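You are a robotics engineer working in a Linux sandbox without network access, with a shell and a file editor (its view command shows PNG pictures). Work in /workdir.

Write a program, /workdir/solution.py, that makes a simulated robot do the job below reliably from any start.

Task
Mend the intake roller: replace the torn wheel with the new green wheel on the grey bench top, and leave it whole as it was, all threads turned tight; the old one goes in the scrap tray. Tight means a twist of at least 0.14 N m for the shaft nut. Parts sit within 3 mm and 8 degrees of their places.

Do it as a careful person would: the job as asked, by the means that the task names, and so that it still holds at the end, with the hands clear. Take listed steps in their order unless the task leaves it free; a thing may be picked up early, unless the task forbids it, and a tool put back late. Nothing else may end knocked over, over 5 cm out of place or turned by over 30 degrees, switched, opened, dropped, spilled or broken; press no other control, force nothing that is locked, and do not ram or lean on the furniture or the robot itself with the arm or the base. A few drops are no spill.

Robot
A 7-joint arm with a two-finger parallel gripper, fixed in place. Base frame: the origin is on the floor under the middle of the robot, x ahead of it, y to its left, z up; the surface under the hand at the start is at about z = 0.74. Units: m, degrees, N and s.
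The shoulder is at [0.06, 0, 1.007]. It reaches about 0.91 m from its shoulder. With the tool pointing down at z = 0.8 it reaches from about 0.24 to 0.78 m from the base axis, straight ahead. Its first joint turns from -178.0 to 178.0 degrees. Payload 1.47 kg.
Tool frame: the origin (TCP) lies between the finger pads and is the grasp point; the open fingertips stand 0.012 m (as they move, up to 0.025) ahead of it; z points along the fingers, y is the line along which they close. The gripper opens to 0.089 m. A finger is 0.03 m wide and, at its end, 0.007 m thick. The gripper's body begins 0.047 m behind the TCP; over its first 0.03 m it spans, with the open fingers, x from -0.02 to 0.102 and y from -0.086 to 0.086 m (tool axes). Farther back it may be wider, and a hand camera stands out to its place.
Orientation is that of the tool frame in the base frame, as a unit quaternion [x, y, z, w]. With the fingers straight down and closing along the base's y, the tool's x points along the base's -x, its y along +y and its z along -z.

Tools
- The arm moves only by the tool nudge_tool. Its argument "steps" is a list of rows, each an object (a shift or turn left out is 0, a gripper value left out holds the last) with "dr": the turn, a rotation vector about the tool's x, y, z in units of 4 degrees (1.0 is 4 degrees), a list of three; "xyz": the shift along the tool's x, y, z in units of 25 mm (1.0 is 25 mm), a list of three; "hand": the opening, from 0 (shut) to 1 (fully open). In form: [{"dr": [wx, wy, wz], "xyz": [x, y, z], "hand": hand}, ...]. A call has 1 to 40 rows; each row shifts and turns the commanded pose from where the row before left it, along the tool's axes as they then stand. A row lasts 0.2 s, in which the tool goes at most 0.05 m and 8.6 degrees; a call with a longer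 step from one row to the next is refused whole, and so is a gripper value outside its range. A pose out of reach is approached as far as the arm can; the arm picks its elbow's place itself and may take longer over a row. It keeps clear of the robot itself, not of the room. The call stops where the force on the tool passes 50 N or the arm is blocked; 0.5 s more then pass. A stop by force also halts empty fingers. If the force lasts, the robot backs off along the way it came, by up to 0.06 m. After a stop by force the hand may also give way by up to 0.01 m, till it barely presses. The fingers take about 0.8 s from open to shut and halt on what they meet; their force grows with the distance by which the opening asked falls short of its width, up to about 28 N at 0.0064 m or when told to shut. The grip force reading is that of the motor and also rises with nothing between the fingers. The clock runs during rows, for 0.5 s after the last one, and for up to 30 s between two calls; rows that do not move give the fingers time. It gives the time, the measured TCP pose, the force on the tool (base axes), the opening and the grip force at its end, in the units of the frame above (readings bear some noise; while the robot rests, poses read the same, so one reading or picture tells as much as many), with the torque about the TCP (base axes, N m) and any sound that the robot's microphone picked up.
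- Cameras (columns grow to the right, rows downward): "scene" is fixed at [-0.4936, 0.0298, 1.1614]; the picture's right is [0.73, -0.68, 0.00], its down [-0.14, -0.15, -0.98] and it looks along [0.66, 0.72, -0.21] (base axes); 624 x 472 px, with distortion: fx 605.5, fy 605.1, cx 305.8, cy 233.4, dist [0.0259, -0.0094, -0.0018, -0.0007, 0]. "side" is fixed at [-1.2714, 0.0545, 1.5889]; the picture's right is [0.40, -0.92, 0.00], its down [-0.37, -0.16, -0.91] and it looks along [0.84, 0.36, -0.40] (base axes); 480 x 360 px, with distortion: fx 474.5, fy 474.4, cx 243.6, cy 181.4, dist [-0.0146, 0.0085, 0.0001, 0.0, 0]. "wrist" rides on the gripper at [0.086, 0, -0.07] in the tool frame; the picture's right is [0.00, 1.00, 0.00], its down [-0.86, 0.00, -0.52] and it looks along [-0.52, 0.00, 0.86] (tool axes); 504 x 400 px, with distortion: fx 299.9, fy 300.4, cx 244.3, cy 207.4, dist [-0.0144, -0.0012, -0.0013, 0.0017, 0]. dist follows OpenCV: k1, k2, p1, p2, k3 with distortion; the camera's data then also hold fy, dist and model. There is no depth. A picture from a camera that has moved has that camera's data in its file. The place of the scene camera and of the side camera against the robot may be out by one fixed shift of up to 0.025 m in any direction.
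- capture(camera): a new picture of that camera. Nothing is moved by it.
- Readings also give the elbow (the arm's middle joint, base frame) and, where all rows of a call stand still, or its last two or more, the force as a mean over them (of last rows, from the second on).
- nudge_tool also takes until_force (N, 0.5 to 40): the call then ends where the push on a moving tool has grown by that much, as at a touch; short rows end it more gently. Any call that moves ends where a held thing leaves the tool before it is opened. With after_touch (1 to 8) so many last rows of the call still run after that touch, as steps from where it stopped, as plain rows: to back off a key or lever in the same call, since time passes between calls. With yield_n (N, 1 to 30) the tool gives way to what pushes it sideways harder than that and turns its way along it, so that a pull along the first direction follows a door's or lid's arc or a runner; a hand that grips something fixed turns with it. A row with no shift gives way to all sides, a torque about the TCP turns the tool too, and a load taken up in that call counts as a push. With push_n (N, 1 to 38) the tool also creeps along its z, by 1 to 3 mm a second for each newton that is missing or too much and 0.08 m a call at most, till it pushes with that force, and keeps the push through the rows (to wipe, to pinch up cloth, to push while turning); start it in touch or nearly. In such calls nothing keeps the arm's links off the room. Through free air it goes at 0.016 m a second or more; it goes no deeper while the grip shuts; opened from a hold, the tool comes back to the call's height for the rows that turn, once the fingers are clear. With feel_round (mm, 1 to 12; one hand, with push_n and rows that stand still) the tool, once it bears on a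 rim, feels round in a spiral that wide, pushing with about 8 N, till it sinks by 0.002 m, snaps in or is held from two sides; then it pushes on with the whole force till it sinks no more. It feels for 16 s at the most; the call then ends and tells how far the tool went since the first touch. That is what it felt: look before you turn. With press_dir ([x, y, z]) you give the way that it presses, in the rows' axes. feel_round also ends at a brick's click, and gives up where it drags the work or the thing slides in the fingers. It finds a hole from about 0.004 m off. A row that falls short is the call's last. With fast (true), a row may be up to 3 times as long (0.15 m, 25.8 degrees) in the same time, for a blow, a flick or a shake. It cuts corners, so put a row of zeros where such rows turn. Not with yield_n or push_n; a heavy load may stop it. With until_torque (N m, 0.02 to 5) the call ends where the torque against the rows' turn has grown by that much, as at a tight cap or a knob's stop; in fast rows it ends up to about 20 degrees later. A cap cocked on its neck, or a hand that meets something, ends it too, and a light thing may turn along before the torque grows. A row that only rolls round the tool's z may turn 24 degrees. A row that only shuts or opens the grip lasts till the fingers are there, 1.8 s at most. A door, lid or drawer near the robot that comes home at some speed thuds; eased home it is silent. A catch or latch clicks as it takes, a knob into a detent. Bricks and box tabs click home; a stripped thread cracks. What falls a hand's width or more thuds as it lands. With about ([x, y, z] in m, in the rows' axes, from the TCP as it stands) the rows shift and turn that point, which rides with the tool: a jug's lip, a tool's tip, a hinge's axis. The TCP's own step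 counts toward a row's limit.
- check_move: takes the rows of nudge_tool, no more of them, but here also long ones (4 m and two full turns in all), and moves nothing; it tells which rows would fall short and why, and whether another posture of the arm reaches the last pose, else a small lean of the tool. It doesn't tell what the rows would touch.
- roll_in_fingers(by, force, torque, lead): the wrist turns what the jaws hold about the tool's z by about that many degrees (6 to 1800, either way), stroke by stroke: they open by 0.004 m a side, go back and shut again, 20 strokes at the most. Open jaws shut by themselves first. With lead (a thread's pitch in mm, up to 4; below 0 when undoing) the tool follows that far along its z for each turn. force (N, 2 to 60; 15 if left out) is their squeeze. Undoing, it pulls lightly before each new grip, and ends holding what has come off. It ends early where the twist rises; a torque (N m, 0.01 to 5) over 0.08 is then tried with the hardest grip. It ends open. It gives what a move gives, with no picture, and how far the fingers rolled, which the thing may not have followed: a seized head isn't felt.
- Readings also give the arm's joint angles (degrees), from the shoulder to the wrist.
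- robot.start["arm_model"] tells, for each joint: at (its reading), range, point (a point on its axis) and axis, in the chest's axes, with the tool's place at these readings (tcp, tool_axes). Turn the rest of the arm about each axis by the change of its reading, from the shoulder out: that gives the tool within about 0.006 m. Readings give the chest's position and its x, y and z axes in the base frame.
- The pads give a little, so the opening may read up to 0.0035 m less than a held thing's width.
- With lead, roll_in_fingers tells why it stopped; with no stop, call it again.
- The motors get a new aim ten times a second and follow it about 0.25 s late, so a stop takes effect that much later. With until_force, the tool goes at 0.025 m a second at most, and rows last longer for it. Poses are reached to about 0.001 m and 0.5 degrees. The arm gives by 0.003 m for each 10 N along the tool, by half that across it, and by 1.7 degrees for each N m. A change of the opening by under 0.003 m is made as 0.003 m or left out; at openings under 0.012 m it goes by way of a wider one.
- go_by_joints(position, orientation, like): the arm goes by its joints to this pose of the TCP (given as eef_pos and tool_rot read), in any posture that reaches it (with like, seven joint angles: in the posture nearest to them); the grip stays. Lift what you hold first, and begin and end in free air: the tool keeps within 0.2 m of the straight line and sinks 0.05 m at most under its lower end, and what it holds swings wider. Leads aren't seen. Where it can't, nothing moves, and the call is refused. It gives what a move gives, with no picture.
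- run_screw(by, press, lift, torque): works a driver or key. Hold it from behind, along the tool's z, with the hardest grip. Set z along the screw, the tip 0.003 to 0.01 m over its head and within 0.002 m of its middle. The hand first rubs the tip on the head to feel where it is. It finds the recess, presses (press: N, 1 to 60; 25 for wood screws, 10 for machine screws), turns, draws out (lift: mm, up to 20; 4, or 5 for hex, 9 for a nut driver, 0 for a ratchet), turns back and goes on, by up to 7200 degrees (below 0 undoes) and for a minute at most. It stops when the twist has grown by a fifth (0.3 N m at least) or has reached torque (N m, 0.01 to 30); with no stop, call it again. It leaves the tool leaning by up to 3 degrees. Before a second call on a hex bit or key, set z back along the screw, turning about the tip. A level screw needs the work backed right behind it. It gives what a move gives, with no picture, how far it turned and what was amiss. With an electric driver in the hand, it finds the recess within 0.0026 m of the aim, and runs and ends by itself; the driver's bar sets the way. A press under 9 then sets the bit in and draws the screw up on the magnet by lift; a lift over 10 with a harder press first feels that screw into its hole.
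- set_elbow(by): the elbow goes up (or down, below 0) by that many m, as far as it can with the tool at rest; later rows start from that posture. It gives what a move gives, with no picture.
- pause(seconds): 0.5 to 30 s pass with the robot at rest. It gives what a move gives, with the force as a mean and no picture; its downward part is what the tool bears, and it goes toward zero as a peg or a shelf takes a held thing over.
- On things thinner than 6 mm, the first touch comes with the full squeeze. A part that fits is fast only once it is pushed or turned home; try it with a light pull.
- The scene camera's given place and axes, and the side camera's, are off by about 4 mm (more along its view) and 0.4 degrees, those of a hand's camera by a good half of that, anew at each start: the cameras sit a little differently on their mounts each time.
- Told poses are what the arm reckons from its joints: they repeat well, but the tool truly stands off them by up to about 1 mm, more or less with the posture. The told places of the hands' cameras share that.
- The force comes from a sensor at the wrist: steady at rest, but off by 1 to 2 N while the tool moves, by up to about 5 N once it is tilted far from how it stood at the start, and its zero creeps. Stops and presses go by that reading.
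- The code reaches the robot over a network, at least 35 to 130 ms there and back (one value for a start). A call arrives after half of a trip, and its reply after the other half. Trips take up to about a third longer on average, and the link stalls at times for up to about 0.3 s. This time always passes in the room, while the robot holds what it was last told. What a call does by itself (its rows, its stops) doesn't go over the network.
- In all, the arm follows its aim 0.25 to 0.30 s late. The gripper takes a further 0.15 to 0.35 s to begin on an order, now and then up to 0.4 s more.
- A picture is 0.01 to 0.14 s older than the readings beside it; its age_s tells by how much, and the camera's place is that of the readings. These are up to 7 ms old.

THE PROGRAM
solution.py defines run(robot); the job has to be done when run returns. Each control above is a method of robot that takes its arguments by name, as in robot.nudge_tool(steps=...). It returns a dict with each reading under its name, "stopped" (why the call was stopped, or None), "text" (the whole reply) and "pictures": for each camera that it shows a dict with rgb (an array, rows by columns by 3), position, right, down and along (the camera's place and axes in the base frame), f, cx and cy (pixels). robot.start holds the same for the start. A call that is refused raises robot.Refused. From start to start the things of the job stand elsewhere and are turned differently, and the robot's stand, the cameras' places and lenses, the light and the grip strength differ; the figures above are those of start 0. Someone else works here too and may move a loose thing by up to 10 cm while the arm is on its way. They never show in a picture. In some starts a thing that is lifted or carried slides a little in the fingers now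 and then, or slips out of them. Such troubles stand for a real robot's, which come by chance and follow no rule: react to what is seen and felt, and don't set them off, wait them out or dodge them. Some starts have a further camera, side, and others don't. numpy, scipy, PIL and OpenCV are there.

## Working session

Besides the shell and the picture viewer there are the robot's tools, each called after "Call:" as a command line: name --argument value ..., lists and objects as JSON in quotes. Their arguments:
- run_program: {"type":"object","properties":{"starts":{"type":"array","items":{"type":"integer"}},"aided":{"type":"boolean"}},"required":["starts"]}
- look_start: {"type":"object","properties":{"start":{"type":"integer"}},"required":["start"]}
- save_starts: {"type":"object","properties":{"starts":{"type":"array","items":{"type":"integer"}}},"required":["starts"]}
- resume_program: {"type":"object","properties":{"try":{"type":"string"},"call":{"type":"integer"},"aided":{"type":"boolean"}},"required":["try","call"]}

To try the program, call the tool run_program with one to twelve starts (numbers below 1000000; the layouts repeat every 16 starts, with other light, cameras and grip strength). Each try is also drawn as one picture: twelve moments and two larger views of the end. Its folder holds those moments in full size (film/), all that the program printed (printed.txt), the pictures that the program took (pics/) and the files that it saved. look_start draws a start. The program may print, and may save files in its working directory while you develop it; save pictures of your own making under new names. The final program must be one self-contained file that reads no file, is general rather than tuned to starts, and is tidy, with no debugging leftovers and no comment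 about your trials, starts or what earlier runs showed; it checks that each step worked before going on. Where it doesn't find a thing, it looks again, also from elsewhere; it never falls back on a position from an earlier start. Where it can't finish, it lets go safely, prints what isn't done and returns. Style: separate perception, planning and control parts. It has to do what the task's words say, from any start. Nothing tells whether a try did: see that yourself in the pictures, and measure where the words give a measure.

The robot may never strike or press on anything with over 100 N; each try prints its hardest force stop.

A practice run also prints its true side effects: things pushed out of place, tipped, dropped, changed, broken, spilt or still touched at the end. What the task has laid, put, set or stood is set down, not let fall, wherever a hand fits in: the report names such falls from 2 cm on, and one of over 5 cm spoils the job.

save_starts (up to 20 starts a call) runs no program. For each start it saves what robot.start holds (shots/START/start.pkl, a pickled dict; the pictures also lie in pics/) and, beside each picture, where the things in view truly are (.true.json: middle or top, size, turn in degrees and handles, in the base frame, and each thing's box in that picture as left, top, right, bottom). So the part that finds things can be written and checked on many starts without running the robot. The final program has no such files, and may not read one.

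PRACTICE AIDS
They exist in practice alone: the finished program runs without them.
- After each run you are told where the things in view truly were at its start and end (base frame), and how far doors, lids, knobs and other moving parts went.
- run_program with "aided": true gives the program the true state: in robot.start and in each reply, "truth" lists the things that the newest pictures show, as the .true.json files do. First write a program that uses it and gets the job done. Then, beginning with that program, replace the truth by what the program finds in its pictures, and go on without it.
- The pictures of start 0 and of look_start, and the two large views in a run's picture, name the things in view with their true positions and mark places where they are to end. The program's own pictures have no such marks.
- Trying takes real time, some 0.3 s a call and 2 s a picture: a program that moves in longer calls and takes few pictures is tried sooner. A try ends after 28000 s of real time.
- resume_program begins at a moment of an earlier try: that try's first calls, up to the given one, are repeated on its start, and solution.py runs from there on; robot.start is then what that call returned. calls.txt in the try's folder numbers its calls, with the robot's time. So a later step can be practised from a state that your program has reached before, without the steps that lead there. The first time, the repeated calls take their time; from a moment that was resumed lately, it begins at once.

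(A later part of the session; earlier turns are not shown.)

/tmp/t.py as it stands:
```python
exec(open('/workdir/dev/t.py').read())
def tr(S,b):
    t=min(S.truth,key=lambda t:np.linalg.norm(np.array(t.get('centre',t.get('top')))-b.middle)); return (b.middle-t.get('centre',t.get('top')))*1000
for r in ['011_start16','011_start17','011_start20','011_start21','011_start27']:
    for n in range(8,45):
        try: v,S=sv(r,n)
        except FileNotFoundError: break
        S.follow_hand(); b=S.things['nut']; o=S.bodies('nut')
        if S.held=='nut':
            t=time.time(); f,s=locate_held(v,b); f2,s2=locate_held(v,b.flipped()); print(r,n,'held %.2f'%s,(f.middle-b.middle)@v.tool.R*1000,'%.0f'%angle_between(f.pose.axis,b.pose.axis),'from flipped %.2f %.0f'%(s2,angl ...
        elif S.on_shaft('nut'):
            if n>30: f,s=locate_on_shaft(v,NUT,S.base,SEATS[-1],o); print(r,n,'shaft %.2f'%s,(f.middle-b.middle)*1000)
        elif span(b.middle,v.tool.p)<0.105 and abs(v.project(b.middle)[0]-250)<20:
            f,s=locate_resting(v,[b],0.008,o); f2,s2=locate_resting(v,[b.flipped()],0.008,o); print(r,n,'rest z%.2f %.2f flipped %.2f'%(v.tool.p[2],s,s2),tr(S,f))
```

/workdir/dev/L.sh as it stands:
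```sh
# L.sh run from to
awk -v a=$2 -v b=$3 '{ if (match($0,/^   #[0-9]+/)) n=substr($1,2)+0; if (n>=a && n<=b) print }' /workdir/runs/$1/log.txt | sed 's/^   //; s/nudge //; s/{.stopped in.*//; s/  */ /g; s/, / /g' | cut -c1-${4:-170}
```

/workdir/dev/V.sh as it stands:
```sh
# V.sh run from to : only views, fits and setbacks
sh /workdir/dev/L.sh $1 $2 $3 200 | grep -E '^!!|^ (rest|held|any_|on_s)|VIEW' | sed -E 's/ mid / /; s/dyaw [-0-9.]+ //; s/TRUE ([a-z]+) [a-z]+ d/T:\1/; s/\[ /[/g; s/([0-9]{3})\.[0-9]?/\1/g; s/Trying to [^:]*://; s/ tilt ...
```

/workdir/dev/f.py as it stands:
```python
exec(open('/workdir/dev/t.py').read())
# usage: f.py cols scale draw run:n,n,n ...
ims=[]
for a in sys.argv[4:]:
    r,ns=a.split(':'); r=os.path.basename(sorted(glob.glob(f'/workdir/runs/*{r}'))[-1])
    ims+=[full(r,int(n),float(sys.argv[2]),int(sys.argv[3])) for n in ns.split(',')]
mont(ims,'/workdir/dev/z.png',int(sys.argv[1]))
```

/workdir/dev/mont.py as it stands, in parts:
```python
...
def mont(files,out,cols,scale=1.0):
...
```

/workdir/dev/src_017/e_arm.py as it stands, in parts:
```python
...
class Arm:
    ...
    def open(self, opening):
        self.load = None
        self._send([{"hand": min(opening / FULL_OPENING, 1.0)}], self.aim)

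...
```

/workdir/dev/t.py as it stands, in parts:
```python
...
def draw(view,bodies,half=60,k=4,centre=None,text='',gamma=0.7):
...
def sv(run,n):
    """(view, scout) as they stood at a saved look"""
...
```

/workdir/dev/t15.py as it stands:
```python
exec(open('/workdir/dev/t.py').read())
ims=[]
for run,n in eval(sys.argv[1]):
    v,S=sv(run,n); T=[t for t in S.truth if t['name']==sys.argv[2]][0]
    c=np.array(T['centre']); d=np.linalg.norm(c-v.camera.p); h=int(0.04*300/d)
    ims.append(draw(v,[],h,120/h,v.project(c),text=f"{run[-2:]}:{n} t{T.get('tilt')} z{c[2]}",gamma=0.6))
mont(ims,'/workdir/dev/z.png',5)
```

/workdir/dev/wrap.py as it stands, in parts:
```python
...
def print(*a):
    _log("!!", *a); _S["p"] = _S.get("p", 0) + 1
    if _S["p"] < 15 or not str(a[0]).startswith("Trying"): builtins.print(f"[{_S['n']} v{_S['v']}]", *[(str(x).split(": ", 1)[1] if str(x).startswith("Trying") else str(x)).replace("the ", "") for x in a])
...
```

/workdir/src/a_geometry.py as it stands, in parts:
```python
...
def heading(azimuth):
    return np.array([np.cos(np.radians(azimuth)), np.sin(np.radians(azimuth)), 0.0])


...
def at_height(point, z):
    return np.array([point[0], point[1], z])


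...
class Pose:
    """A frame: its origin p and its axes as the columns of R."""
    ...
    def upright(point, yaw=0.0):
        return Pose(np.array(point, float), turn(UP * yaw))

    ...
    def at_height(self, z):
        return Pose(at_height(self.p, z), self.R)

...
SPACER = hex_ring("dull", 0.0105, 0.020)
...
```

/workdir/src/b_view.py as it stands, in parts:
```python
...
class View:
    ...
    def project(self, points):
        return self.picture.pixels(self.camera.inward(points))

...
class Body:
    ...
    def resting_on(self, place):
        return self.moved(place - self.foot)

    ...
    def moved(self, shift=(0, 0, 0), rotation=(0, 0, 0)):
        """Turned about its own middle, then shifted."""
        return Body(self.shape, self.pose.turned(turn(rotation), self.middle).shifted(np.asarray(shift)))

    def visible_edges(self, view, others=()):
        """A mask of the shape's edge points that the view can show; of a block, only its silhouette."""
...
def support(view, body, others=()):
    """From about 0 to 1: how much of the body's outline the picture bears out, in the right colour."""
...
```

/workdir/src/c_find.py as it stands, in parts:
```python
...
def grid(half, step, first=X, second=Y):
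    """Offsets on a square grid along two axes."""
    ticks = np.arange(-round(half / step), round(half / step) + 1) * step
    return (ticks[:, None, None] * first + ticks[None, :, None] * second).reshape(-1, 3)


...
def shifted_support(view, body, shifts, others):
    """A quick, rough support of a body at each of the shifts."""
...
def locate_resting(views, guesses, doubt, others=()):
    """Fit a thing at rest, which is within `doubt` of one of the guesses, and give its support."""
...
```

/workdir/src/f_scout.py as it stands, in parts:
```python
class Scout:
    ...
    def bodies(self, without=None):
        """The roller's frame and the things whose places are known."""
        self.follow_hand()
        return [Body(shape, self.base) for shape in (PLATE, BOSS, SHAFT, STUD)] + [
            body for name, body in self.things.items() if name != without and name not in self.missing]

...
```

Call:
run_program --starts '[45,46,47,48,49,50,51,52,53,54]' --aided true

```text
start 45: the program ran to its end; ended at 1005 s after 620 calls; force stops 0; side effects: none; picture: runs/018_start45/film.png
truly, at the start (base frame, m): roller pulley middle [0.387, -0.553, 0.778], turned -135.0 degrees; green wheel middle [0.387, -0.553, 0.797], turned -135.0 degrees; hex spacer middle [0.387, -0.553, 0.818], turned -135.0 degrees; green wheel middle [0.395, -0.707, 0.751], turned 88.0 degrees; hex spacer middle [0.387, -0.553, 0.86], turned -135.0 degrees; green wheel middle [0.387, -0.553, 0.88], turned -135.0 degrees; shaft collar middle [0.387, -0.553, 0.897], turned -135.0 degrees; shaft nut middle [0.387, -0.553, 0.912], turned -135.0 degrees; torn wheel middle [0.387, -0.553, 0.839], turned -135.0 degrees
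truly, at the end (base frame, m): roller pulley middle [0.387, -0.554, 0.778], turned -135.0 degrees; green wheel middle [0.387, -0.554, 0.797], turned -135.0 degrees; hex spacer middle [0.387, -0.554, 0.818], turned -135.0 degrees; green wheel middle [0.387, -0.554, 0.839], turned 105.0 degrees; hex spacer middle [0.387, -0.553, 0.859], turned -134.0 degrees; green wheel middle [0.387, -0.554, 0.88], turned 45.0 degrees; shaft collar middle [0.387, -0.553, 0.897], turned -134.0 degrees; shaft nut middle [0.387, -0.553, 0.912], turned -46.0 degrees; torn wheel middle [0.147, -0.718, 0.755], turned 163.0 degrees; scrap tray top [0.147, -0.719, 0.744], turned -117.0 degrees; guard nut middle [0.574, -0.331, 0.758], turned -135.0 degrees; guard nut middle [0.609, -0.296, 0.758], turned -135.0 degrees; scrap tray middle [0.147, -0.719, 0.76], turned -117.0 degrees; white standoff middle [0.644, -0.261, 0.768], turned -135.0 degrees; guard board middle [0.655, -0.307, 0.751], turned -135.0 degrees; fuse guard middle [0.681, -0.332, 0.763], turned -135.0 degrees
[103 v11] part has left fingers.
[155 v18] INJECT top wheel [ 424.1 -351.   970.8]
[158 v18] part has left fingers.
[259 v32] upper spacer is no longer as it was.
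[289 v36] part has left fingers.
[322 v41] INJECT upper spacer [ 386.1 -542.5  949.8]
[325 v41] part has left fingers.
[364 v45] INJECT top wheel [ 345.4 -484.6  969.7]
[367 v45] part has left fingers.
[413 v53] top wheel needs a new grip.
[446 v58] top wheel needs a new grip.
[461 v60] INJECT top wheel [ 139.6 -471.9  802.5]
[464 v60] part has left fingers.
[620 v74] The roller is mended.

start 46: the program ran to its end; ended at 1137 s after 665 calls; force stops 0; side effects: none; picture: runs/018_start46/film.png
truly, at the start (base frame, m): roller pulley middle [0.528, -0.412, 0.778], turned -135.0 degrees; green wheel middle [0.528, -0.412, 0.797], turned -135.0 degrees; hex spacer middle [0.528, -0.412, 0.818], turned -135.0 degrees; green wheel middle [0.383, -0.546, 0.751], turned -144.0 degrees; hex spacer middle [0.528, -0.412, 0.86], turned -135.0 degrees; green wheel middle [0.528, -0.412, 0.88], turned -135.0 degrees; shaft collar middle [0.528, -0.412, 0.897], turned -135.0 degrees; shaft nut middle [0.528, -0.412, 0.912], turned -135.0 degrees; torn wheel middle [0.528, -0.412, 0.839], turned -135.0 degrees; scrap tray top [0.353, -0.706, 0.744], turned -147.0 degrees
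truly, at the end (base frame, m): roller pulley middle [0.529, -0.412, 0.778], turned -135.0 degrees; green wheel middle [0.529, -0.412, 0.797], turned -135.0 degrees; hex spacer middle [0.529, -0.412, 0.818], turned -135.0 degrees; green wheel middle [0.529, -0.412, 0.839], turned -16.0 degrees; hex spacer middle [0.528, -0.412, 0.859], turned -135.0 degrees; green wheel middle [0.529, -0.412, 0.88], turned -135.0 degrees; shaft collar middle [0.528, -0.412, 0.897], turned -134.0 degrees; shaft nut middle [0.528, -0.412, 0.912], turned 64.0 degrees; torn wheel middle [0.352, -0.704, 0.755], turned -153.0 degrees; guard nut middle [0.715, -0.19, 0.758], turned -135.0 degrees; guard nut middle [0.751, -0.155, 0.758], turned -135.0 degrees
[124 v15] INJECT nut [ 529.2 -252.   844.1]
[127 v15] part has left fingers.
[152 v19] INJECT collar [ 524.4 -407.7  922.9]
[155 v19] arm stopped in row: injected drop.
[159 v19] INJECT collar [ 328.  -323.2  969.5]
[162 v19] part has left fingers.
[265 v33] INJECT new wheel [ 339.9 -476.3  969.8]
[268 v33] part has left fingers.
[310 v40] new wheel needs a new grip.
[344 v45] new wheel needs a new grip.
[444 v56] part has left fingers.
[471 v60] part has left fingers.
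[536 v70] nut needs a new grip.
[569 v75] nut needs a new grip.
[665 v81] The roller is mended.

start 47: the program ran to its end; ended at 1529 s after 982 calls; force stops 0; side effects: none; picture: runs/018_start47/film.png
truly, at the start (base frame, m): roller pulley middle [0.599, -0.341, 0.778], turned -135.0 degrees; green wheel middle [0.599, -0.341, 0.797], turned -135.0 degrees; hex spacer middle [0.599, -0.341, 0.818], turned -135.0 degrees; green wheel middle [0.713, -0.384, 0.751], turned -149.0 degrees; hex spacer middle [0.599, -0.341, 0.86], turned -135.0 degrees; green wheel middle [0.599, -0.341, 0.88], turned -135.0 degrees; shaft collar middle [0.599, -0.341, 0.897], turned -135.0 degrees; shaft nut middle [0.599, -0.341, 0.912], turned -135.0 degrees; torn wheel middle [0.599, -0.341, 0.839], turned -135.0 degrees; scrap tray top [0.426, -0.435, 0.744], turned -166.0 degrees
truly, at the end (base frame, m): roller pulley middle [0.599, -0.341, 0.778], turned -135.0 degrees; green wheel middle [0.599, -0.341, 0.797], turned -135.0 degrees; hex spacer middle [0.599, -0.341, 0.818], turned -135.0 degrees; green wheel middle [0.599, -0.341, 0.839], turned -135.0 degrees; hex spacer middle [0.398, -0.27, 0.75], turned 141.0 degrees; green wheel middle [0.624, -0.117, 0.751], turned -114.0 degrees; shaft collar middle [0.666, -0.192, 0.746], turned -120.0 degrees; shaft nut middle [0.557, -0.196, 0.747], turned -163.0 degrees; torn wheel middle [0.426, -0.435, 0.755], turned -178.0 degrees; scrap tray top [0.426, -0.435, 0.744], turned -166.0 degrees; scrap tray middle [0.426, -0.435, 0.76], turned -166.0 degrees
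[103 v11] INJECT nut [ 554.6 -196.5  780.2]
[106 v11] part has left fingers.
[191 v21] INJECT upper spacer [ 478.  -225.3  971.2]
[194 v21] part has left fingers.
[280 v34] INJECT upper spacer [ 708.5 -329.5  970. ]
[283 v34] part has left fingers.
[315 v39] INJECT upper spacer [ 413.7 -280.2  793.5]
[318 v39] part has left fingers.
[362 v46] upper spacer is not seen where it was set down.
[408 v53] upper spacer needs a new grip.
[420 v55] upper spacer is no longer as it was.
[466 v62] upper spacer needs a new grip.
[477 v64] upper spacer is no longer as it was.
[521 v71] upper spacer needs a new grip.
[980 v144] Not done: put on upper spacer, and all that follows it.

start 48: the program ran to its end; ended at 1447 s after 922 calls; force stops 0; side effects: none; picture: runs/018_start48/film.png
truly, at the start (base frame, m): roller pulley middle [0.018, 0.665, 0.778], turned 0.0 degrees; green wheel middle [0.018, 0.665, 0.797], turned 0.0 degrees; hex spacer middle [0.017, 0.665, 0.818], turned 0.0 degrees; green wheel middle [0.164, 0.619, 0.751], turned 108.0 degrees; hex spacer middle [0.017, 0.665, 0.86], turned 0.0 degrees; green wheel middle [0.017, 0.665, 0.88], turned 0.0 degrees; shaft collar middle [0.017, 0.665, 0.897], turned 0.0 degrees; shaft nut middle [0.017, 0.665, 0.912], turned 0.0 degrees; torn wheel middle [0.017, 0.665, 0.839], turned 0.0 degrees; scrap tray top [0.353, 0.672, 0.744], turned -6.0 degrees
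truly, at the end (base frame, m): roller pulley middle [0.018, 0.665, 0.778], turned 0.0 degrees; green wheel middle [0.017, 0.665, 0.797], turned 0.0 degrees; hex spacer middle [0.017, 0.665, 0.818], turned 0.0 degrees; green wheel middle [0.017, 0.665, 0.839], turned 120.0 degrees; hex spacer middle [0.202, 0.519, 0.75], turned -105.0 degrees; green wheel middle [0.041, 0.448, 0.751], turned -3.0 degrees; shaft collar middle [-0.049, 0.534, 0.746], turned 14.0 degrees; shaft nut middle [0.117, 0.515, 0.747], turned -45.0 degrees; torn wheel middle [0.352, 0.672, 0.755], turned -12.0 degrees; scrap tray top [0.353, 0.672, 0.744], turned -6.0 degrees; scrap tray middle [0.353, 0.672, 0.76], turned -6.0 degrees
[129 v14] INJECT collar [-52.6 528.9 822.5]
[132 v14] part has left fingers.
[162 v18] INJECT top wheel [ 46.4 440.6 820.5]
[165 v18] part has left fingers.
[194 v22] INJECT upper spacer [228.8 510.9 853. ]
[197 v22] part has left fingers.
[284 v34] INJECT upper spacer [240.  396.4 970.1]
[287 v34] part has left fingers.
[334 v41] upper spacer needs a new grip.
[345 v43] upper spacer is no longer as it was.
[366 v47] upper spacer is no longer as it was.
[389 v51] upper spacer is no longer as it was.
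[412 v55] upper spacer is no longer as it was.
[460 v62] upper spacer needs a new grip.
[920 v135] Not done: put on upper spacer, and all that follows it.

start 49: the program ran to its end; ended at 799 s after 479 calls; force stops 0; side effects: none; picture: runs/018_start49/film.png
truly, at the start (base frame, m): roller pulley middle [0.528, -0.412, 0.778], turned -135.0 degrees; green wheel middle [0.528, -0.412, 0.797], turned -135.0 degrees; hex spacer middle [0.528, -0.412, 0.818], turned -135.0 degrees; green wheel middle [0.441, -0.533, 0.751], turned -137.0 degrees; hex spacer middle [0.528, -0.412, 0.86], turned -135.0 degrees; green wheel middle [0.528, -0.412, 0.88], turned -135.0 degrees; shaft collar middle [0.528, -0.412, 0.897], turned -135.0 degrees; shaft nut middle [0.528, -0.412, 0.912], turned -135.0 degrees; torn wheel middle [0.528, -0.412, 0.839], turned -135.0 degrees; scrap tray top [0.315, -0.625, 0.744], turned -105.0 degrees
truly, at the end (base frame, m): roller pulley middle [0.529, -0.412, 0.778], turned -135.0 degrees; green wheel middle [0.529, -0.412, 0.797], turned -135.0 degrees; hex spacer middle [0.529, -0.412, 0.818], turned -135.0 degrees; green wheel middle [0.529, -0.412, 0.839], turned -135.0 degrees; hex spacer middle [0.529, -0.412, 0.859], turned 165.0 degrees; green wheel middle [0.529, -0.412, 0.88], turned -135.0 degrees; shaft collar middle [0.528, -0.412, 0.897], turned -134.0 degrees; shaft nut middle [0.528, -0.412, 0.912], turned -38.0 degrees; torn wheel middle [0.314, -0.625, 0.755], turned 164.0 degrees; scrap tray top [0.315, -0.626, 0.744], turned -105.0 degrees; guard nut middle [0.715, -0.19, 0.758], turned -135.0 degrees; scrap tray middle [0.315, -0.626, 0.76], turned -105.0 degrees; intake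 roller leaflet middle [0.696, -0.633, 0.873], turned -145.0 degrees; guard nut middle [0.751, -0.155, 0.758], turned -135.0 degrees
[78 v11] INJECT nut [ 528.4 -412.4  939. ]
[81 v11] arm stopped in row: injected drop.
[132 v14] INJECT nut [ 528.8 -251.9  786.4]
[135 v14] part has left fingers.
[170 v19] INJECT collar [ 359.4 -421.7  804.4]
[173 v19] part has left fingers.
[230 v26] INJECT upper spacer [ 620.4 -286.9  823.4]
[233 v26] part has left fingers.
[479 v50] The roller is mended.

start 50: the program ran to its end; ended at 923 s after 596 calls; force stops 0; side effects: none; picture: runs/018_start50/film.png
truly, at the start (base frame, m): roller pulley middle [0.565, 0.183, 0.778], turned -90.0 degrees; green wheel middle [0.565, 0.183, 0.797], turned -90.0 degrees; hex spacer middle [0.565, 0.183, 0.818], turned -90.0 degrees; green wheel middle [0.471, 0.166, 0.751], turned 107.0 degrees; hex spacer middle [0.565, 0.183, 0.86], turned -90.0 degrees; green wheel middle [0.565, 0.183, 0.88], turned -90.0 degrees; shaft collar middle [0.565, 0.183, 0.897], turned -90.0 degrees; shaft nut middle [0.565, 0.183, 0.912], turned -90.0 degrees; torn wheel middle [0.565, 0.183, 0.839], turned -90.0 degrees; scrap tray top [0.499, -0.091, 0.744], turned -8.0 degrees; scrap tray middle [0.499, -0.091, 0.76], turned -8.0 degrees
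truly, at the end (base frame, m): roller pulley middle [0.565, 0.183, 0.778], turned -90.0 degrees; green wheel middle [0.565, 0.183, 0.797], turned -90.0 degrees; hex spacer middle [0.565, 0.183, 0.818], turned -90.0 degrees; green wheel middle [0.565, 0.183, 0.839], turned 90.0 degrees; hex spacer middle [0.565, 0.183, 0.859], turned -30.0 degrees; green wheel middle [0.565, 0.183, 0.88], turned -90.0 degrees; shaft collar middle [0.565, 0.183, 0.897], turned 29.0 degrees; shaft nut middle [0.565, 0.183, 0.912], turned -13.0 degrees; torn wheel middle [0.499, -0.091, 0.755], turned -117.0 degrees; scrap tray top [0.499, -0.091, 0.744], turned -8.0 degrees; scrap tray middle [0.499, -0.091, 0.76], turned -8.0 degrees; intake roller leaflet middle [0.78, 0.164, 0.873], turned -75.0 degrees; guard nut middle [0.54, 0.472, 0.758], turned -90.0 degrees
[264 v30] INJECT upper spacer [496.8 183.4 968.3]
[267 v30] part has left fingers.
[344 v41] collar is no longer as it was.
[480 v52] nut is not seen in its place.
[485 v53] nut is not seen in its place.
[490 v54] nut is not seen in its place.
[495 v55] nut is not seen in its place.
[500 v56] nut is not seen in its place.
[505 v57] nut is not seen in its place.
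[510 v58] nut is not seen in its place.
[515 v59] nut is not seen in its place.
[520 v60] nut is not seen in its place.
[525 v61] nut is not seen in its place.
[530 v62] nut is not seen in its place.
[595 v75] Not done: see that roller is whole, and all that follows it.

start 51: the program ran to its end; ended at 1090 s after 665 calls; force stops 0; side effects: none; picture: runs/018_start51/film.png
truly, at the start (base frame, m): roller pulley middle [0.168, 0.615, 0.778], turned 0.0 degrees; green wheel middle [0.168, 0.615, 0.797], turned 0.0 degrees; hex spacer middle [0.168, 0.615, 0.818], turned 0.0 degrees; green wheel middle [0.236, 0.708, 0.751], turned -99.0 degrees; hex spacer middle [0.168, 0.615, 0.86], turned 0.0 degrees; green wheel middle [0.168, 0.615, 0.88], turned 0.0 degrees; shaft collar middle [0.168, 0.615, 0.897], turned 0.0 degrees; shaft nut middle [0.168, 0.615, 0.912], turned 0.0 degrees; torn wheel middle [0.168, 0.615, 0.839], turned 0.0 degrees; scrap tray top [0.361, 0.54, 0.744], turned -23.0 degrees
truly, at the end (base frame, m): roller pulley middle [0.168, 0.615, 0.778], turned 0.0 degrees; green wheel middle [0.168, 0.615, 0.797], turned 0.0 degrees; hex spacer middle [0.168, 0.615, 0.818], turned 0.0 degrees; green wheel middle [0.221, 0.787, 0.751], turned 130.0 degrees; hex spacer middle [-0.216, 0.855, 0.751], turned -33.0 degrees; green wheel middle [0.223, 0.431, 0.751], turned -11.0 degrees; shaft collar middle [0.048, 0.49, 0.746], turned 11.0 degrees; shaft nut middle [0.012, 0.58, 0.747], turned -22.0 degrees; torn wheel middle [0.36, 0.54, 0.755], turned -14.0 degrees; scrap tray top [0.361, 0.54, 0.744], turned -23.0 degrees; intake roller leaflet middle [0.292, 0.898, 0.873], turned -14.0 degrees; scrap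 tray middle [0.361, 0.54, 0.76], turned -23.0 degrees; guard nut middle [-0.121, 0.59, 0.758], turned 0.0 degrees
[177 v19] INJECT upper spacer [ 73.9 547.1 970.3]
[180 v19] part has left fingers.
[258 v33] INJECT new wheel [243.  701.3 969.8]
[261 v33] part has left fingers.
[280 v36] INJECT new wheel [253.4 722.8 939.7]
[283 v36] part has left fingers.
[311 v40] INJECT new wheel [166.7 606.3 969.9]
[314 v40] part has left fingers.
[348 v47] arm stopped in row 1: arm was blocked; commanded pose is now measured one.
[364 v49] arm stopped in row 1: arm was blocked (hand on something outside); commanded pose is now measured one.
[380 v51] arm stopped in row 1: arm was blocked (hand on something outside); commanded pose is now measured one.
[396 v53] arm stopped in row 1: arm was blocked (hand on something outside); commanded pose is now measured one.
[412 v55] arm stopped in row 1: arm was blocked (hand on something outside); commanded pose is now measured one.
[429 v57] arm stopped in row 1: arm was blocked (hand on something outside); commanded pose is now measured one.
[663 v87] Not done: put on new wheel, and all that follows it.

start 52: the program ran to its end; ended at 1060 s after 611 calls; force stops 0; side effects: ir torn was dropped, not set down; picture: runs/018_start52/film.png
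truly, at the start (base frame, m): roller pulley middle [0.665, 0.182, 0.778], turned -90.0 degrees; green wheel middle [0.665, 0.182, 0.797], turned -90.0 degrees; hex spacer middle [0.665, 0.183, 0.818], turned -90.0 degrees; green wheel middle [0.628, 0.018, 0.751], turned -46.0 degrees; hex spacer middle [0.665, 0.183, 0.86], turned -90.0 degrees; green wheel middle [0.665, 0.183, 0.88], turned -90.0 degrees; shaft collar middle [0.665, 0.183, 0.897], turned -90.0 degrees; shaft nut middle [0.665, 0.183, 0.912], turned -90.0 degrees; torn wheel middle [0.665, 0.183, 0.839], turned -90.0 degrees
truly, at the end (base frame, m): roller pulley middle [0.665, 0.183, 0.778], turned -90.0 degrees; green wheel middle [0.665, 0.183, 0.797], turned -90.0 degrees; hex spacer middle [0.665, 0.183, 0.818], turned -90.0 degrees; green wheel middle [0.665, 0.183, 0.839], turned 30.0 degrees; hex spacer middle [0.665, 0.182, 0.859], turned -91.0 degrees; green wheel middle [0.665, 0.182, 0.88], turned 30.0 degrees; shaft collar middle [0.665, 0.182, 0.897], turned -30.0 degrees; shaft nut middle [0.665, 0.183, 0.912], turned 1.0 degrees; torn wheel middle [0.613, -0.123, 0.755], turned -48.0 degrees; scrap tray top [0.613, -0.122, 0.744], turned -69.0 degrees; scrap tray middle [0.613, -0.122, 0.76], turned -69.0 degrees; intake roller leaflet middle [0.91, 0.249, 0.873], turned -97.0 degrees; guard nut middle [0.64, 0.471, 0.758], turned -90.0 degrees
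[159 v17] INJECT top wheel [466.6 310.7 970.9]
[162 v17] part has left fingers.
[205 v25] INJECT upper spacer [467.6 311.1 824.5]
[208 v25] part has left fingers.
[238 v29] INJECT middle wheel [ 604.3 -125.4  970.9]
[241 v29] part has left fingers.
[272 v34] INJECT middle wheel [ 612.4 -128.7  940.4]
[275 v34] part has left fingers.
[405 v52] top wheel needs a new grip.
[439 v57] top wheel needs a new grip.
[479 v62] fingers did not close on collar.
[611 v73] The roller is mended.

start 53: the program ran to its end; ended at 669 s after 418 calls; force stops 0; side effects: none; picture: runs/018_start53/film.png
truly, at the start (base frame, m): roller pulley middle [0.483, 0.458, 0.778], turned -45.0 degrees; green wheel middle [0.483, 0.458, 0.797], turned -45.0 degrees; hex spacer middle [0.483, 0.458, 0.818], turned -45.0 degrees; green wheel middle [0.382, 0.503, 0.751], turned -24.0 degrees; hex spacer middle [0.483, 0.458, 0.86], turned -45.0 degrees; green wheel middle [0.483, 0.458, 0.88], turned -45.0 degrees; shaft collar middle [0.483, 0.458, 0.897], turned -45.0 degrees; shaft nut middle [0.483, 0.458, 0.912], turned -45.0 degrees; torn wheel middle [0.483, 0.458, 0.839], turned -45.0 degrees; scrap tray top [0.635, 0.227, 0.744], turned 4.0 degrees
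truly, at the end (base frame, m): roller pulley middle [0.483, 0.458, 0.778], turned -45.0 degrees; green wheel middle [0.483, 0.458, 0.797], turned -45.0 degrees; hex spacer middle [0.483, 0.458, 0.818], turned -45.0 degrees; green wheel middle [0.483, 0.458, 0.839], turned 15.0 degrees; hex spacer middle [0.483, 0.458, 0.86], turned -45.0 degrees; green wheel middle [0.483, 0.458, 0.88], turned -44.0 degrees; shaft collar middle [0.482, 0.458, 0.897], turned -45.0 degrees; shaft nut middle [0.483, 0.458, 0.912], turned 45.0 degrees; torn wheel middle [0.635, 0.227, 0.755], turned -86.0 degrees; scrap tray top [0.635, 0.227, 0.744], turned 4.0 degrees; intake roller leaflet middle [0.638, 0.564, 0.873], turned -53.0 degrees; scrap tray middle [0.635, 0.227, 0.76], turned 4.0 degrees; guard nut middle [0.261, 0.645, 0.758], turned -45.0 degrees; guard nut middle [0.225, 0.68, 0.758], turned -45.0 degrees
[418 v43] The roller is mended.

start 54: the program ran to its end; ended at 849 s after 516 calls; force stops 0; side effects: none; picture: runs/018_start54/film.png
truly, at the start (base frame, m): roller pulley middle [0.387, -0.483, 0.778], turned -135.0 degrees; green wheel middle [0.387, -0.483, 0.797], turned -135.0 degrees; hex spacer middle [0.387, -0.483, 0.818], turned -135.0 degrees; green wheel middle [0.347, -0.618, 0.751], turned 27.0 degrees; hex spacer middle [0.387, -0.483, 0.86], turned -135.0 degrees; green wheel middle [0.387, -0.483, 0.88], turned -135.0 degrees; shaft collar middle [0.387, -0.483, 0.897], turned -135.0 degrees; shaft nut middle [0.387, -0.483, 0.912], turned -135.0 degrees; torn wheel middle [0.387, -0.483, 0.839], turned -135.0 degrees; scrap tray top [0.21, -0.73, 0.744], turned -126.0 degrees
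truly, at the end (base frame, m): roller pulley middle [0.387, -0.483, 0.778], turned -135.0 degrees; green wheel middle [0.387, -0.483, 0.797], turned -135.0 degrees; hex spacer middle [0.387, -0.483, 0.818], turned -135.0 degrees; green wheel middle [0.387, -0.483, 0.839], turned -135.0 degrees; hex spacer middle [0.387, -0.483, 0.86], turned -135.0 degrees; green wheel middle [0.387, -0.483, 0.88], turned -135.0 degrees; shaft collar middle [0.387, -0.483, 0.897], turned -134.0 degrees; shaft nut middle [0.387, -0.483, 0.912], turned 20.0 degrees; torn wheel middle [0.21, -0.73, 0.755], turned -118.0 degrees; scrap tray top [0.21, -0.731, 0.744], turned -126.0 degrees; guard nut middle [0.574, -0.261, 0.758], turned -135.0 degrees; guard nut middle [0.609, -0.225, 0.758], turned -135.0 degrees; intake roller leaflet middle [0.654, -0.612, 0.873], turned -135.0 degrees; scrap tray middle [0.21, -0.731, 0.76], turned -126.0 degrees; white standoff middle [0.644, -0.19, 0.768], turned -135.0 degrees; guard board middle [0.655, -0.236, 0.751], turned -135.0 degrees
[107 v11] INJECT nut [ 458.3 -380.2  969.8]
[110 v11] part has left fingers.
[263 v35] INJECT new wheel [ 342.  -417.   969.6]
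[266 v35] part has left fingers.
[313 v44] new wheel needs a new grip.
[516 v62] The roller is mended.
```

```bash
cd /workdir; sh dev/V.sh 018_start50 475 486; sh dev/V.sh 018_start47 312 425;  sh dev/V.sh 018_start48 284 395; export OMP_NUM_THREADS=1; python dev/f.py 2 1.2 1 018_start50:52 018_start51:43,44,47
```

```text
 VIEW v52| on_s NUT [563 181 914] y90 t1 s0.58 T:shaft [-1.2 -1.9 2.5] t0|!!  the nut is not seen in its place.
v53| on_s NUT [563 181 914] y90 t1 s0.58 T:shaft [-1.2 -1.9 2.5] t0|!!  the nut is not seen in its place.|
!! INJECT upper spacer [413 -280 793]|!!  the part has left the fingers.
v40| rest TORN_WHEEL [426 -435 755] y62 t0 s0.44 T:torn [0. -0.3 0.5] t0| rest COLLAR [666 -192 746] y122 t0 s0.61 T:shaft [0.1 -0.1 0.2] t0| rest NUT [556 -196 748 ] y-1 t0 s0.62 T:shaft [-0.1 -0.4 1. ] t0| any_ SPACER [422 -369 754] y5 t0 s0.05 T:torn [-3.9 65.8 -0.8] t0| any_ SPACER [398 -269 750] y-36 t90 s0.53 T:hex [-1.2 0.3 -0.2] t90| any_ SPACER [423 9.5 754] y134 t64 s0.16 T:green [-200 126 3.1] t0
v41| any_ SPACER [399 -269 750] y-35 t90 s0.55 T:hex [-1. 0.1 -0.2] t90
v42| any_ SPACER [401 -271 753] y146 t70 s0.46 T:hex [1.7 -1.6 2.5] t90
v43| rest SPACER [397 -268 752] y147 t76 s0.30 T:hex [-2.8 1.1 1.7] t90
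v44
v45| held SPACER [387 -262 790] y142 t13 s0.22 slid [-11.1 0. 13.2] [9.2 12.6 21.8] T:hex [-10.2 7.5 -6.1] t90
v46| rest SPACER [407 -277 750] y78 t0 s0.21 T:hex [-3. 2.6 0.2] t90|!!  the upper spacer is not seen where it was set down.
v47| rest TORN_WHEEL [426 -435 755] y62 t0 s0.44 T:torn [0.5 -0.8 0.4] t0| rest COLLAR [666 -192 746] y177 t0 s0.61 T:shaft [0.5 -0.1 0.1] t0| rest NUT [557 -196 748 ] y-1 t0 s0.62 T:shaft [0.2 -0.5 1. ] t0| any_ SPACER [424 -367 756] y-136 t16 s0.11 T:torn [-1.7 67.9 1.7] t0| any_ SPACER [410 -279 750] y-37 t90 s0.61 T:hex [0.2 0.3 0.8] t90| any_ SPACER [423 8.6 754] y134 t64 s0.19 T:green [-200 125 3.1] t0| any_ SPACER [404 -8.8 754] y3 t37 s0.23 T:shaft [-152 187 7.5] t0
v48| any_ SPACER [410 -279 750] y-39 t90 s0.54 T:hex [0. 0.5 0.8] t90
v49| any_ SPACER [412 -281 753] y142 t72 s0.50 T:hex [2. -1.3 3.1] t90
v50| rest SPACER [407 -278 751] y143 t84 s0.38 T:hex [-2.2 1.5 1.5] t90
v51
v52| held SPACER [390 -265 797] y33 t5 s0.18 slid [-7.6 0.1 10.1] [8. 4.7 16.2] T:hex [-8.6 6.7 -2.9] t89
v53| rest SPACER [402 -274 750] y81 t0 s0.29 T:hex [0.3 -0.5 -0.8] t90|!!  the upper spacer needs a new grip.
v54| rest SPACER [401 -273 750] y111 t0 s0.29 T:hex [-0.7 0.2 -0.8] t90
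v55| rest SPACER [399 -272 750] y155 t0 s0.19 T:hex [-2.3 1.3 -0.8] t90|!!  the upper spacer is no longer as it was.
v56| rest TORN_WHEEL [426 -436 755] y63 t0 s0.44 T:torn [0.7 -1.1 0.4] t0| rest COLLAR [666 -192 746] y179 t0 s0.61 T:shaft [0.6 -0.5 0.1] t0| rest NUT [557 -196 748 ] y-1 t0 s0.64 T:shaft [0.2 -0.9 1. ] t0| any_ SPACER [416 -371 754] y-1 t0 s0.10 T:torn [-9.9 63.3 -0.8] t0| any_ SPACER [401 -273 750] y-39 t90 s0.52 T:hex [-0.7 0.3 -0.2] t90| any_ SPACER [419 5.2 753] y-53 t27 s0.17 T:green [-204 122 2.9] t0|
!!  the part has left the fingers.
v35| rest WHEEL [41.5 449 751] y57 t0 s0.58 T:green [0.5 1.7 0.6] t0| rest NUT [118 516 747] y115 t0 s0.64 T:shaft [1.1 1.7 0.9] t0| any_ SPACER [292 324 750] y-148 t90 s0.37 T:hex [0.3 -0.9 -0.3] t90
v36| any_ SPACER [292 326 752] y31 t78 s0.50 T:hex [0.8 1.6 1.5] t90
v37| any_ SPACER [294 327 754 ] y-149 t66 s0.33 T:hex [2.6 2.1 3. ] t90
v38| rest SPACER [288 323 753] y-148 t71 s0.39 T:hex [-3.2 -1.1 2.5] t90
v39
v40| held SPACER [201 515 800] y75 t1 s0.10 slid [1. -0. -0.2] [-2.3 -1.2 -12.1] T:hex [0.4 3.9 4.3] t90
v41| rest SPACER [200 514 750] y72 t0 s0.28 T:hex [0.7 4. -0.8] t90|!!  the upper spacer needs a new grip.
v42| rest SPACER [198 507 750] y102 t0 s0.26 T:hex [-1.2 -2.8 -0.8] t90
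v43| rest SPACER [205 515 750] y157 t0 s0.16 T:hex [5.2 5.5 -0.8] t90|!!  the upper spacer is no longer as it was.
v44| rest WHEEL [40.3 449 751] y58 t0 s0.54 T:green [-0.7 1.2 0.5] t0| rest COLLAR [-50. 535 746] y71 t0 s0.64 T:shaft [-1. 1.6 0.5] t0| rest NUT [116 516 747] y115 t0 s0.59 T:shaft [-0.2 1.4 0.9] t0| any_ SPACER [23.5 722 750] y-148 t90 s0.37 T:roller [5.5 57.2 -27.3] t0| any_ SPACER [355 611 755] y-146 t10 s0.23 T:torn [3.3 -60.5 0.9] t0| any_ SPACER [199 511 753] y71 t72 s0.55 T:hex [-0.2 1.5 2.2] t90
v45| any_ SPACER [199 511 750] y74 t90 s0.47 T:hex [-0.5 1.1 -0.3] t90
v46| any_ SPACER [199 511 750] y75 t90 s0.40 T:hex [-0.4 1. -0.3] t90
v47| rest SPACER [200 512 750] y76 t90 s0.18 T:hex [0.5 2.4 -0.3] t90|!!  the upper spacer is no longer as it was.
v48| rest WHEEL [40.9 449 751] y57 t0 s0.54 T:green [-0.1 1.2 0.4] t0| rest COLLAR [-49.1 535 746] y71 t0 s0.65 T:shaft [-0.1 1.5 0.5] t0| rest NUT [117 516 747] y115 t0 s0.58 T:shaft [0.3 1.3 0.9] t0| any_ SPACER [335 613 755] y-131 t9 s0.29 T:torn [-16.3 -58.2 0.7] t0| any_ SPACER [200 510 750] y76 t90 s0.46 T:hex [0.1 0.9 -0.3] t90
v49| any_ SPACER [200 510 750] y75 t90 s0.46 T:hex [0.1 0.8 -0.3] t90
v50| any_ SPACER [199 510 750] y75 t90 s0.41 T:hex [-0.5 0.9 -0.1] t90
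v51| rest SPACER [202 518 750] y73 t90 s0.20 T:hex [2.6 8.2 -0.1] t90|!!  the upper spacer is no longer as it was.
v52| rest WHEEL [40.4 449 751] y58 t0 s0.53 T:green [-0.6 1. 0.4] t0| rest COLLAR [-49.9 535 746] y71 t0 s0.64 T:shaft [-0.9 1.2 0.5] t0| rest NUT [116 516 747] y115 t0 s0.58 T:shaft [-0.2 1.3 0.9] t0| any_ SPACER [20.9 725 750] y-149 t90 s0.29 T:roller [2.9 60.3 -27.3] t0| any_ SPACER [333 614 755] y-76 t10 s0.20 T:torn [-18.8 -57.2 0.8] t0| any_ SPACER [199 511 750] y78 t90 s0.47 T:hex [-0.4 1.2 -0.3] t90| any_ SPACER [418 275 750] y70 t90 s0.11 T:hex [218 -234 -0.3] t90| any_ SPACER [189 241 754] y-75 t55 s0.44 T:green [148 -206 3.5] t0|
```

View /workdir/dev/z.png

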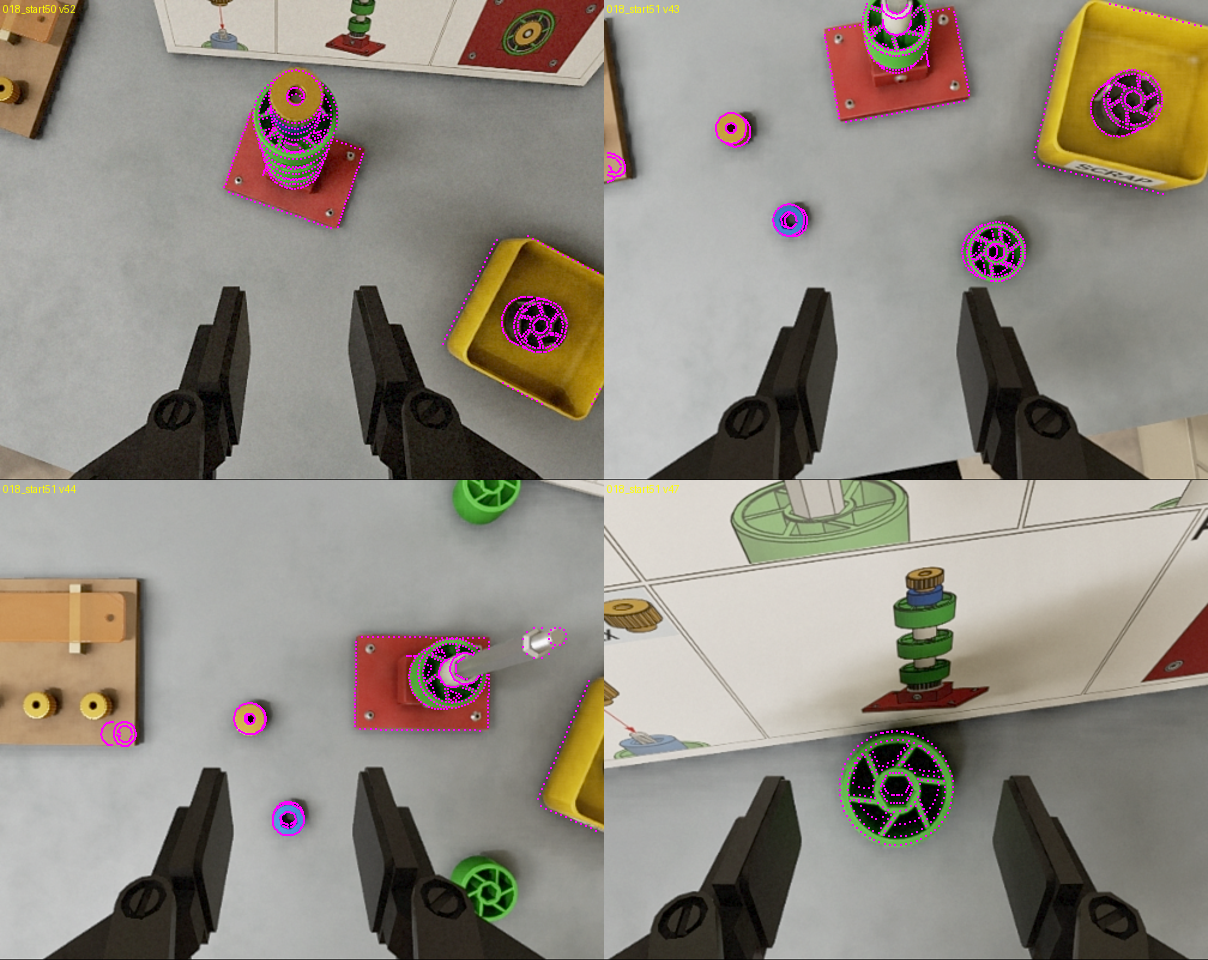

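```bash
cd /workdir; export OMP_NUM_THREADS=1; sed -i "s/if t\['name'\]==sys.argv\[2\]\]\[0\]/if t['name']==sys.argv[2]][-1]/; s/h=int(0.04\*300\/d)/h=int(float(sys.argv[3])*300\/d)/; s/gamma=0.6/gamma=float(sys.argv[4])/" dev/t15.py; python dev/t15.py "[('018_start47',n) for n in (41,42,43,44,45,46,49,50,51,52)]+[('018_start48',n) for n in (36,37,38,39,40,41,43,45,46,47)]" "hex spacer" 0.03 1.0; sh dev/L.sh 018_start47 335 362 120 | grep "^#"
```

```text
#335 t541.6 n5 [ 396.6 -268.6 969.5] [0.1 0. ] F [0.5 -0.2 -0.2] Tz 0.0 op 36.7 0.0 
#336 t544.0 n9 [ 387.5 -262.4 969.5] [ 5.4 59.8] F [0.7 -0.2 0.0] Tz -0.03 op 36.7 0.0 
#337 t545.8 n6 [ 387.7 -262.6 817.2] [ 5.4 59.8] F [0.8 -0.3 -0.4] Tz -0.01 op 36.7 0.0 
#340 t547.9 n1 [ 385.5 -261.8 817.5] [ 5.3 59.8] F [0.7 -0.1 -0.4] Tz -0.03 op 36.7 0.0 
#341 t551.1 n13 f5 [ 385.8 -261.5 767.7] [ 5.4 59.8] F [1.0 -0.2 -0.4] Tz -0.03 op 36.7 0.0 
#342 t552.5 n1 [ 385.7 -261.5 767.6] [ 5.4 59.8] F [1.0 -0.2 -0.5] Tz -0.04 op 20.0 27.7 
#343 t554.2 n6 [ 385.4 -261.4 817.7] [ 5.5 59.8] F [0.5 -0.1 -0.5] Tz -0.02 op 20.0 27.1 
#344 t556.2 n6 [ 385. -261.3 969.5] [ 5.3 59.8] F [0.9 -0.2 -0.7] Tz -0.03 op 20.0 28.5 
#345 t558.2 n7 [470.5 -89.7 970.1] [-0.3 30.8] F [0.9 -0.3 -0.3] Tz 0.01 op 20.0 27.6 
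#349 t562.0 n8 [ 407.6 -279.1 970.2] [ 0.1 -16.4] F [0.8 -0.7 -0.2] Tz 0.01 op 20.0 27.7 
#350 t563.8 n6 [ 407.7 -278.9 817.4] [ 0.1 -16.3] F [1.0 -1.0 -0.2] Tz 0.01 op 20.0 27.7 
#354 t567.1 n2 [ 423.7 -291.2 819.8] [ 0.1 -29.2] F [1.1 -0.5 0.1] Tz 0.03 op 20.0 27.9 
#355 t570.1 n12 f5 [ 423.6 -290.6 775.4] [ 0. -29.2] F [0.6 -0.5 0.0] Tz 0.02 op 20.0 28.1 
#356 t572.1 n26 f3.5 [ 423.8 -290.9 769.4] [ 0.1 -29.2] F [0.9 -0.4 0.6] Tz 0.03 op 20.0 28.2 row 8: TOUCH 
#359 t575.7 n1 [ 423.7 -290.8 769.4] [ 0.1 -29.2] F [0.8 -0.5 0.0] Tz 0.03 op 28.4 0.1 
#360 t577.5 n6 [ 423.5 -290.7 820.3] [ 0.1 -29. ] F [0.8 -0.5 -0.1] Tz 0.02 op 28.4 0.1 
```

View /workdir/dev/z.png

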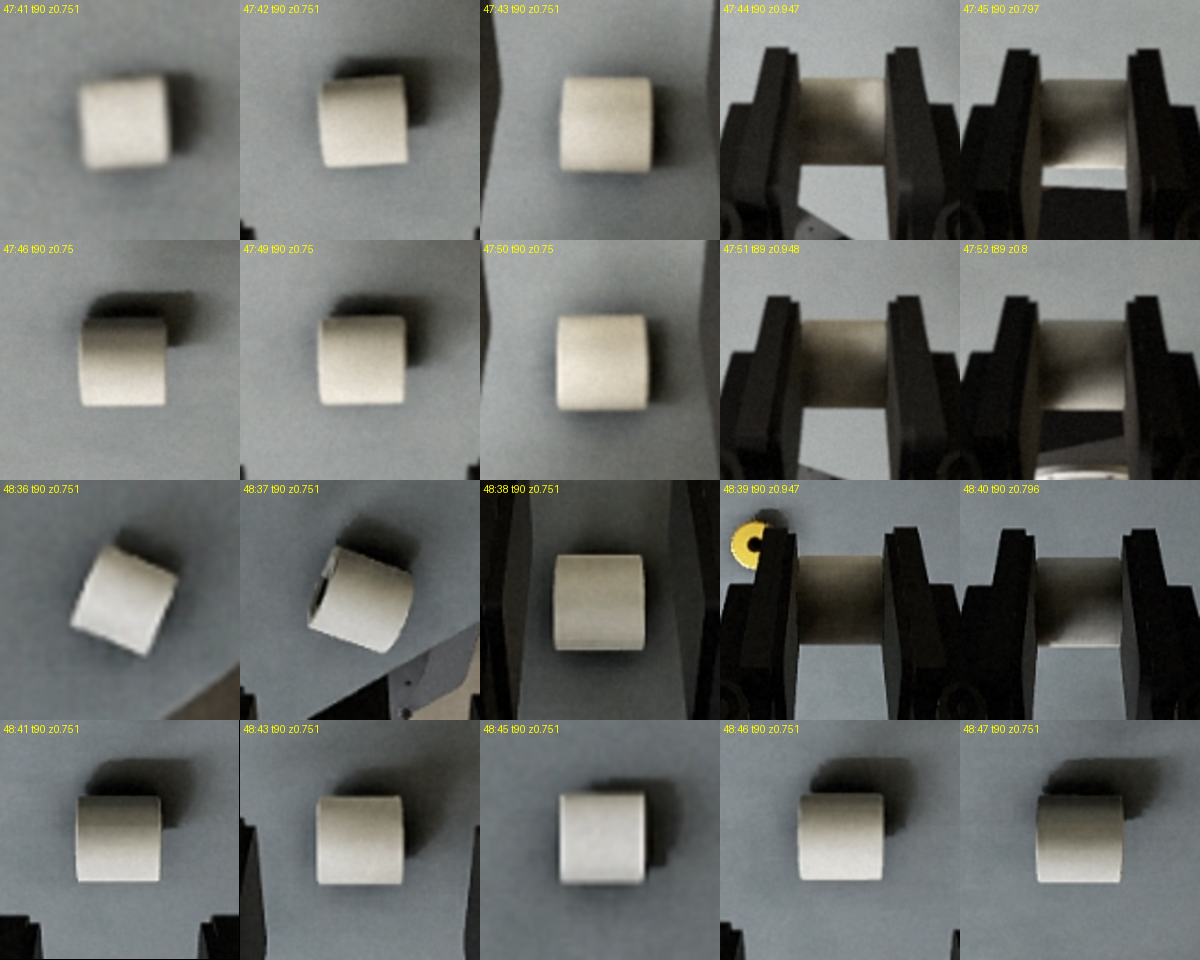

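```bash
cd /workdir; export OMP_NUM_THREADS=1; cat > dev/t17.py <<'E'
exec(open('/workdir/dev/t.py').read())
ims=[]
for run,a,b,az in [('018_start47',41,42,55),('018_start48',36,37,121),('018_start48',45,46,165)]:
    v0,S=sv(run,a); v1,_=sv(run,b); c=np.array([t for t in S.truth if t['name']=='hex spacer'][-1]['centre']); O=S.bodies('upper spacer')
    up=Body(SPACER,Pose.upright(at_height(c,S.bench)))
    for A in (az,az+90):
        g=up.moved(rotation=heading(A+90)*90).resting_on(up.foot)
        r,s=locate_resting([v0,v1],[g],0.004,O)
        print(run,A,[round(shifted_support(v,g,grid(0.004,0.0008),O).max(),2) for v in (v0,v1)],[round(support(v,r,O),2) for v in (v0,v1)],[r.visible_edges(v,O).sum() for v in (v0,v1)],(r.middle-c)*1000)
        for v in (v0,v1):
            h=int(0.022*300/np.linalg.norm(c-v.camera.p)); ims.append(draw(v,[r],h,140/h,v.project(c),f'{A} {s:.2f}',1.0))
mont(ims,'/workdir/dev/z.png',4)
E
python dev/t17.py
```

```text
018_start47 55 [np.float64(0.31), np.float64(0.24)] [0.32, 0.26] [np.int64(124), np.int64(124)] [-0.8  -1.19 -0.25]
018_start47 145 [np.float64(0.46), np.float64(0.34)] [0.55, 0.27] [np.int64(128), np.int64(121)] [-0.82  0.24 -0.36]
018_start48 121 [np.float64(0.28), np.float64(0.21)] [0.33, 0.22] [np.int64(141), np.int64(121)] [ 0.34  0.65 -0.21]
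018_start48 211 [np.float64(0.34), np.float64(0.22)] [0.28, 0.21] [np.int64(134), np.int64(121)] [ 0.29 -0.39 -0.25]
018_start48 165 [np.float64(0.28), np.float64(0.19)] [0.25, 0.21] [np.int64(127), np.int64(100)] [ 0.26  1.16 -0.16]
018_start48 255 [np.float64(0.39), np.float64(0.32)] [0.45, 0.36] [np.int64(122), np.int64(122)] [-0.58  0.66 -0.21]
```

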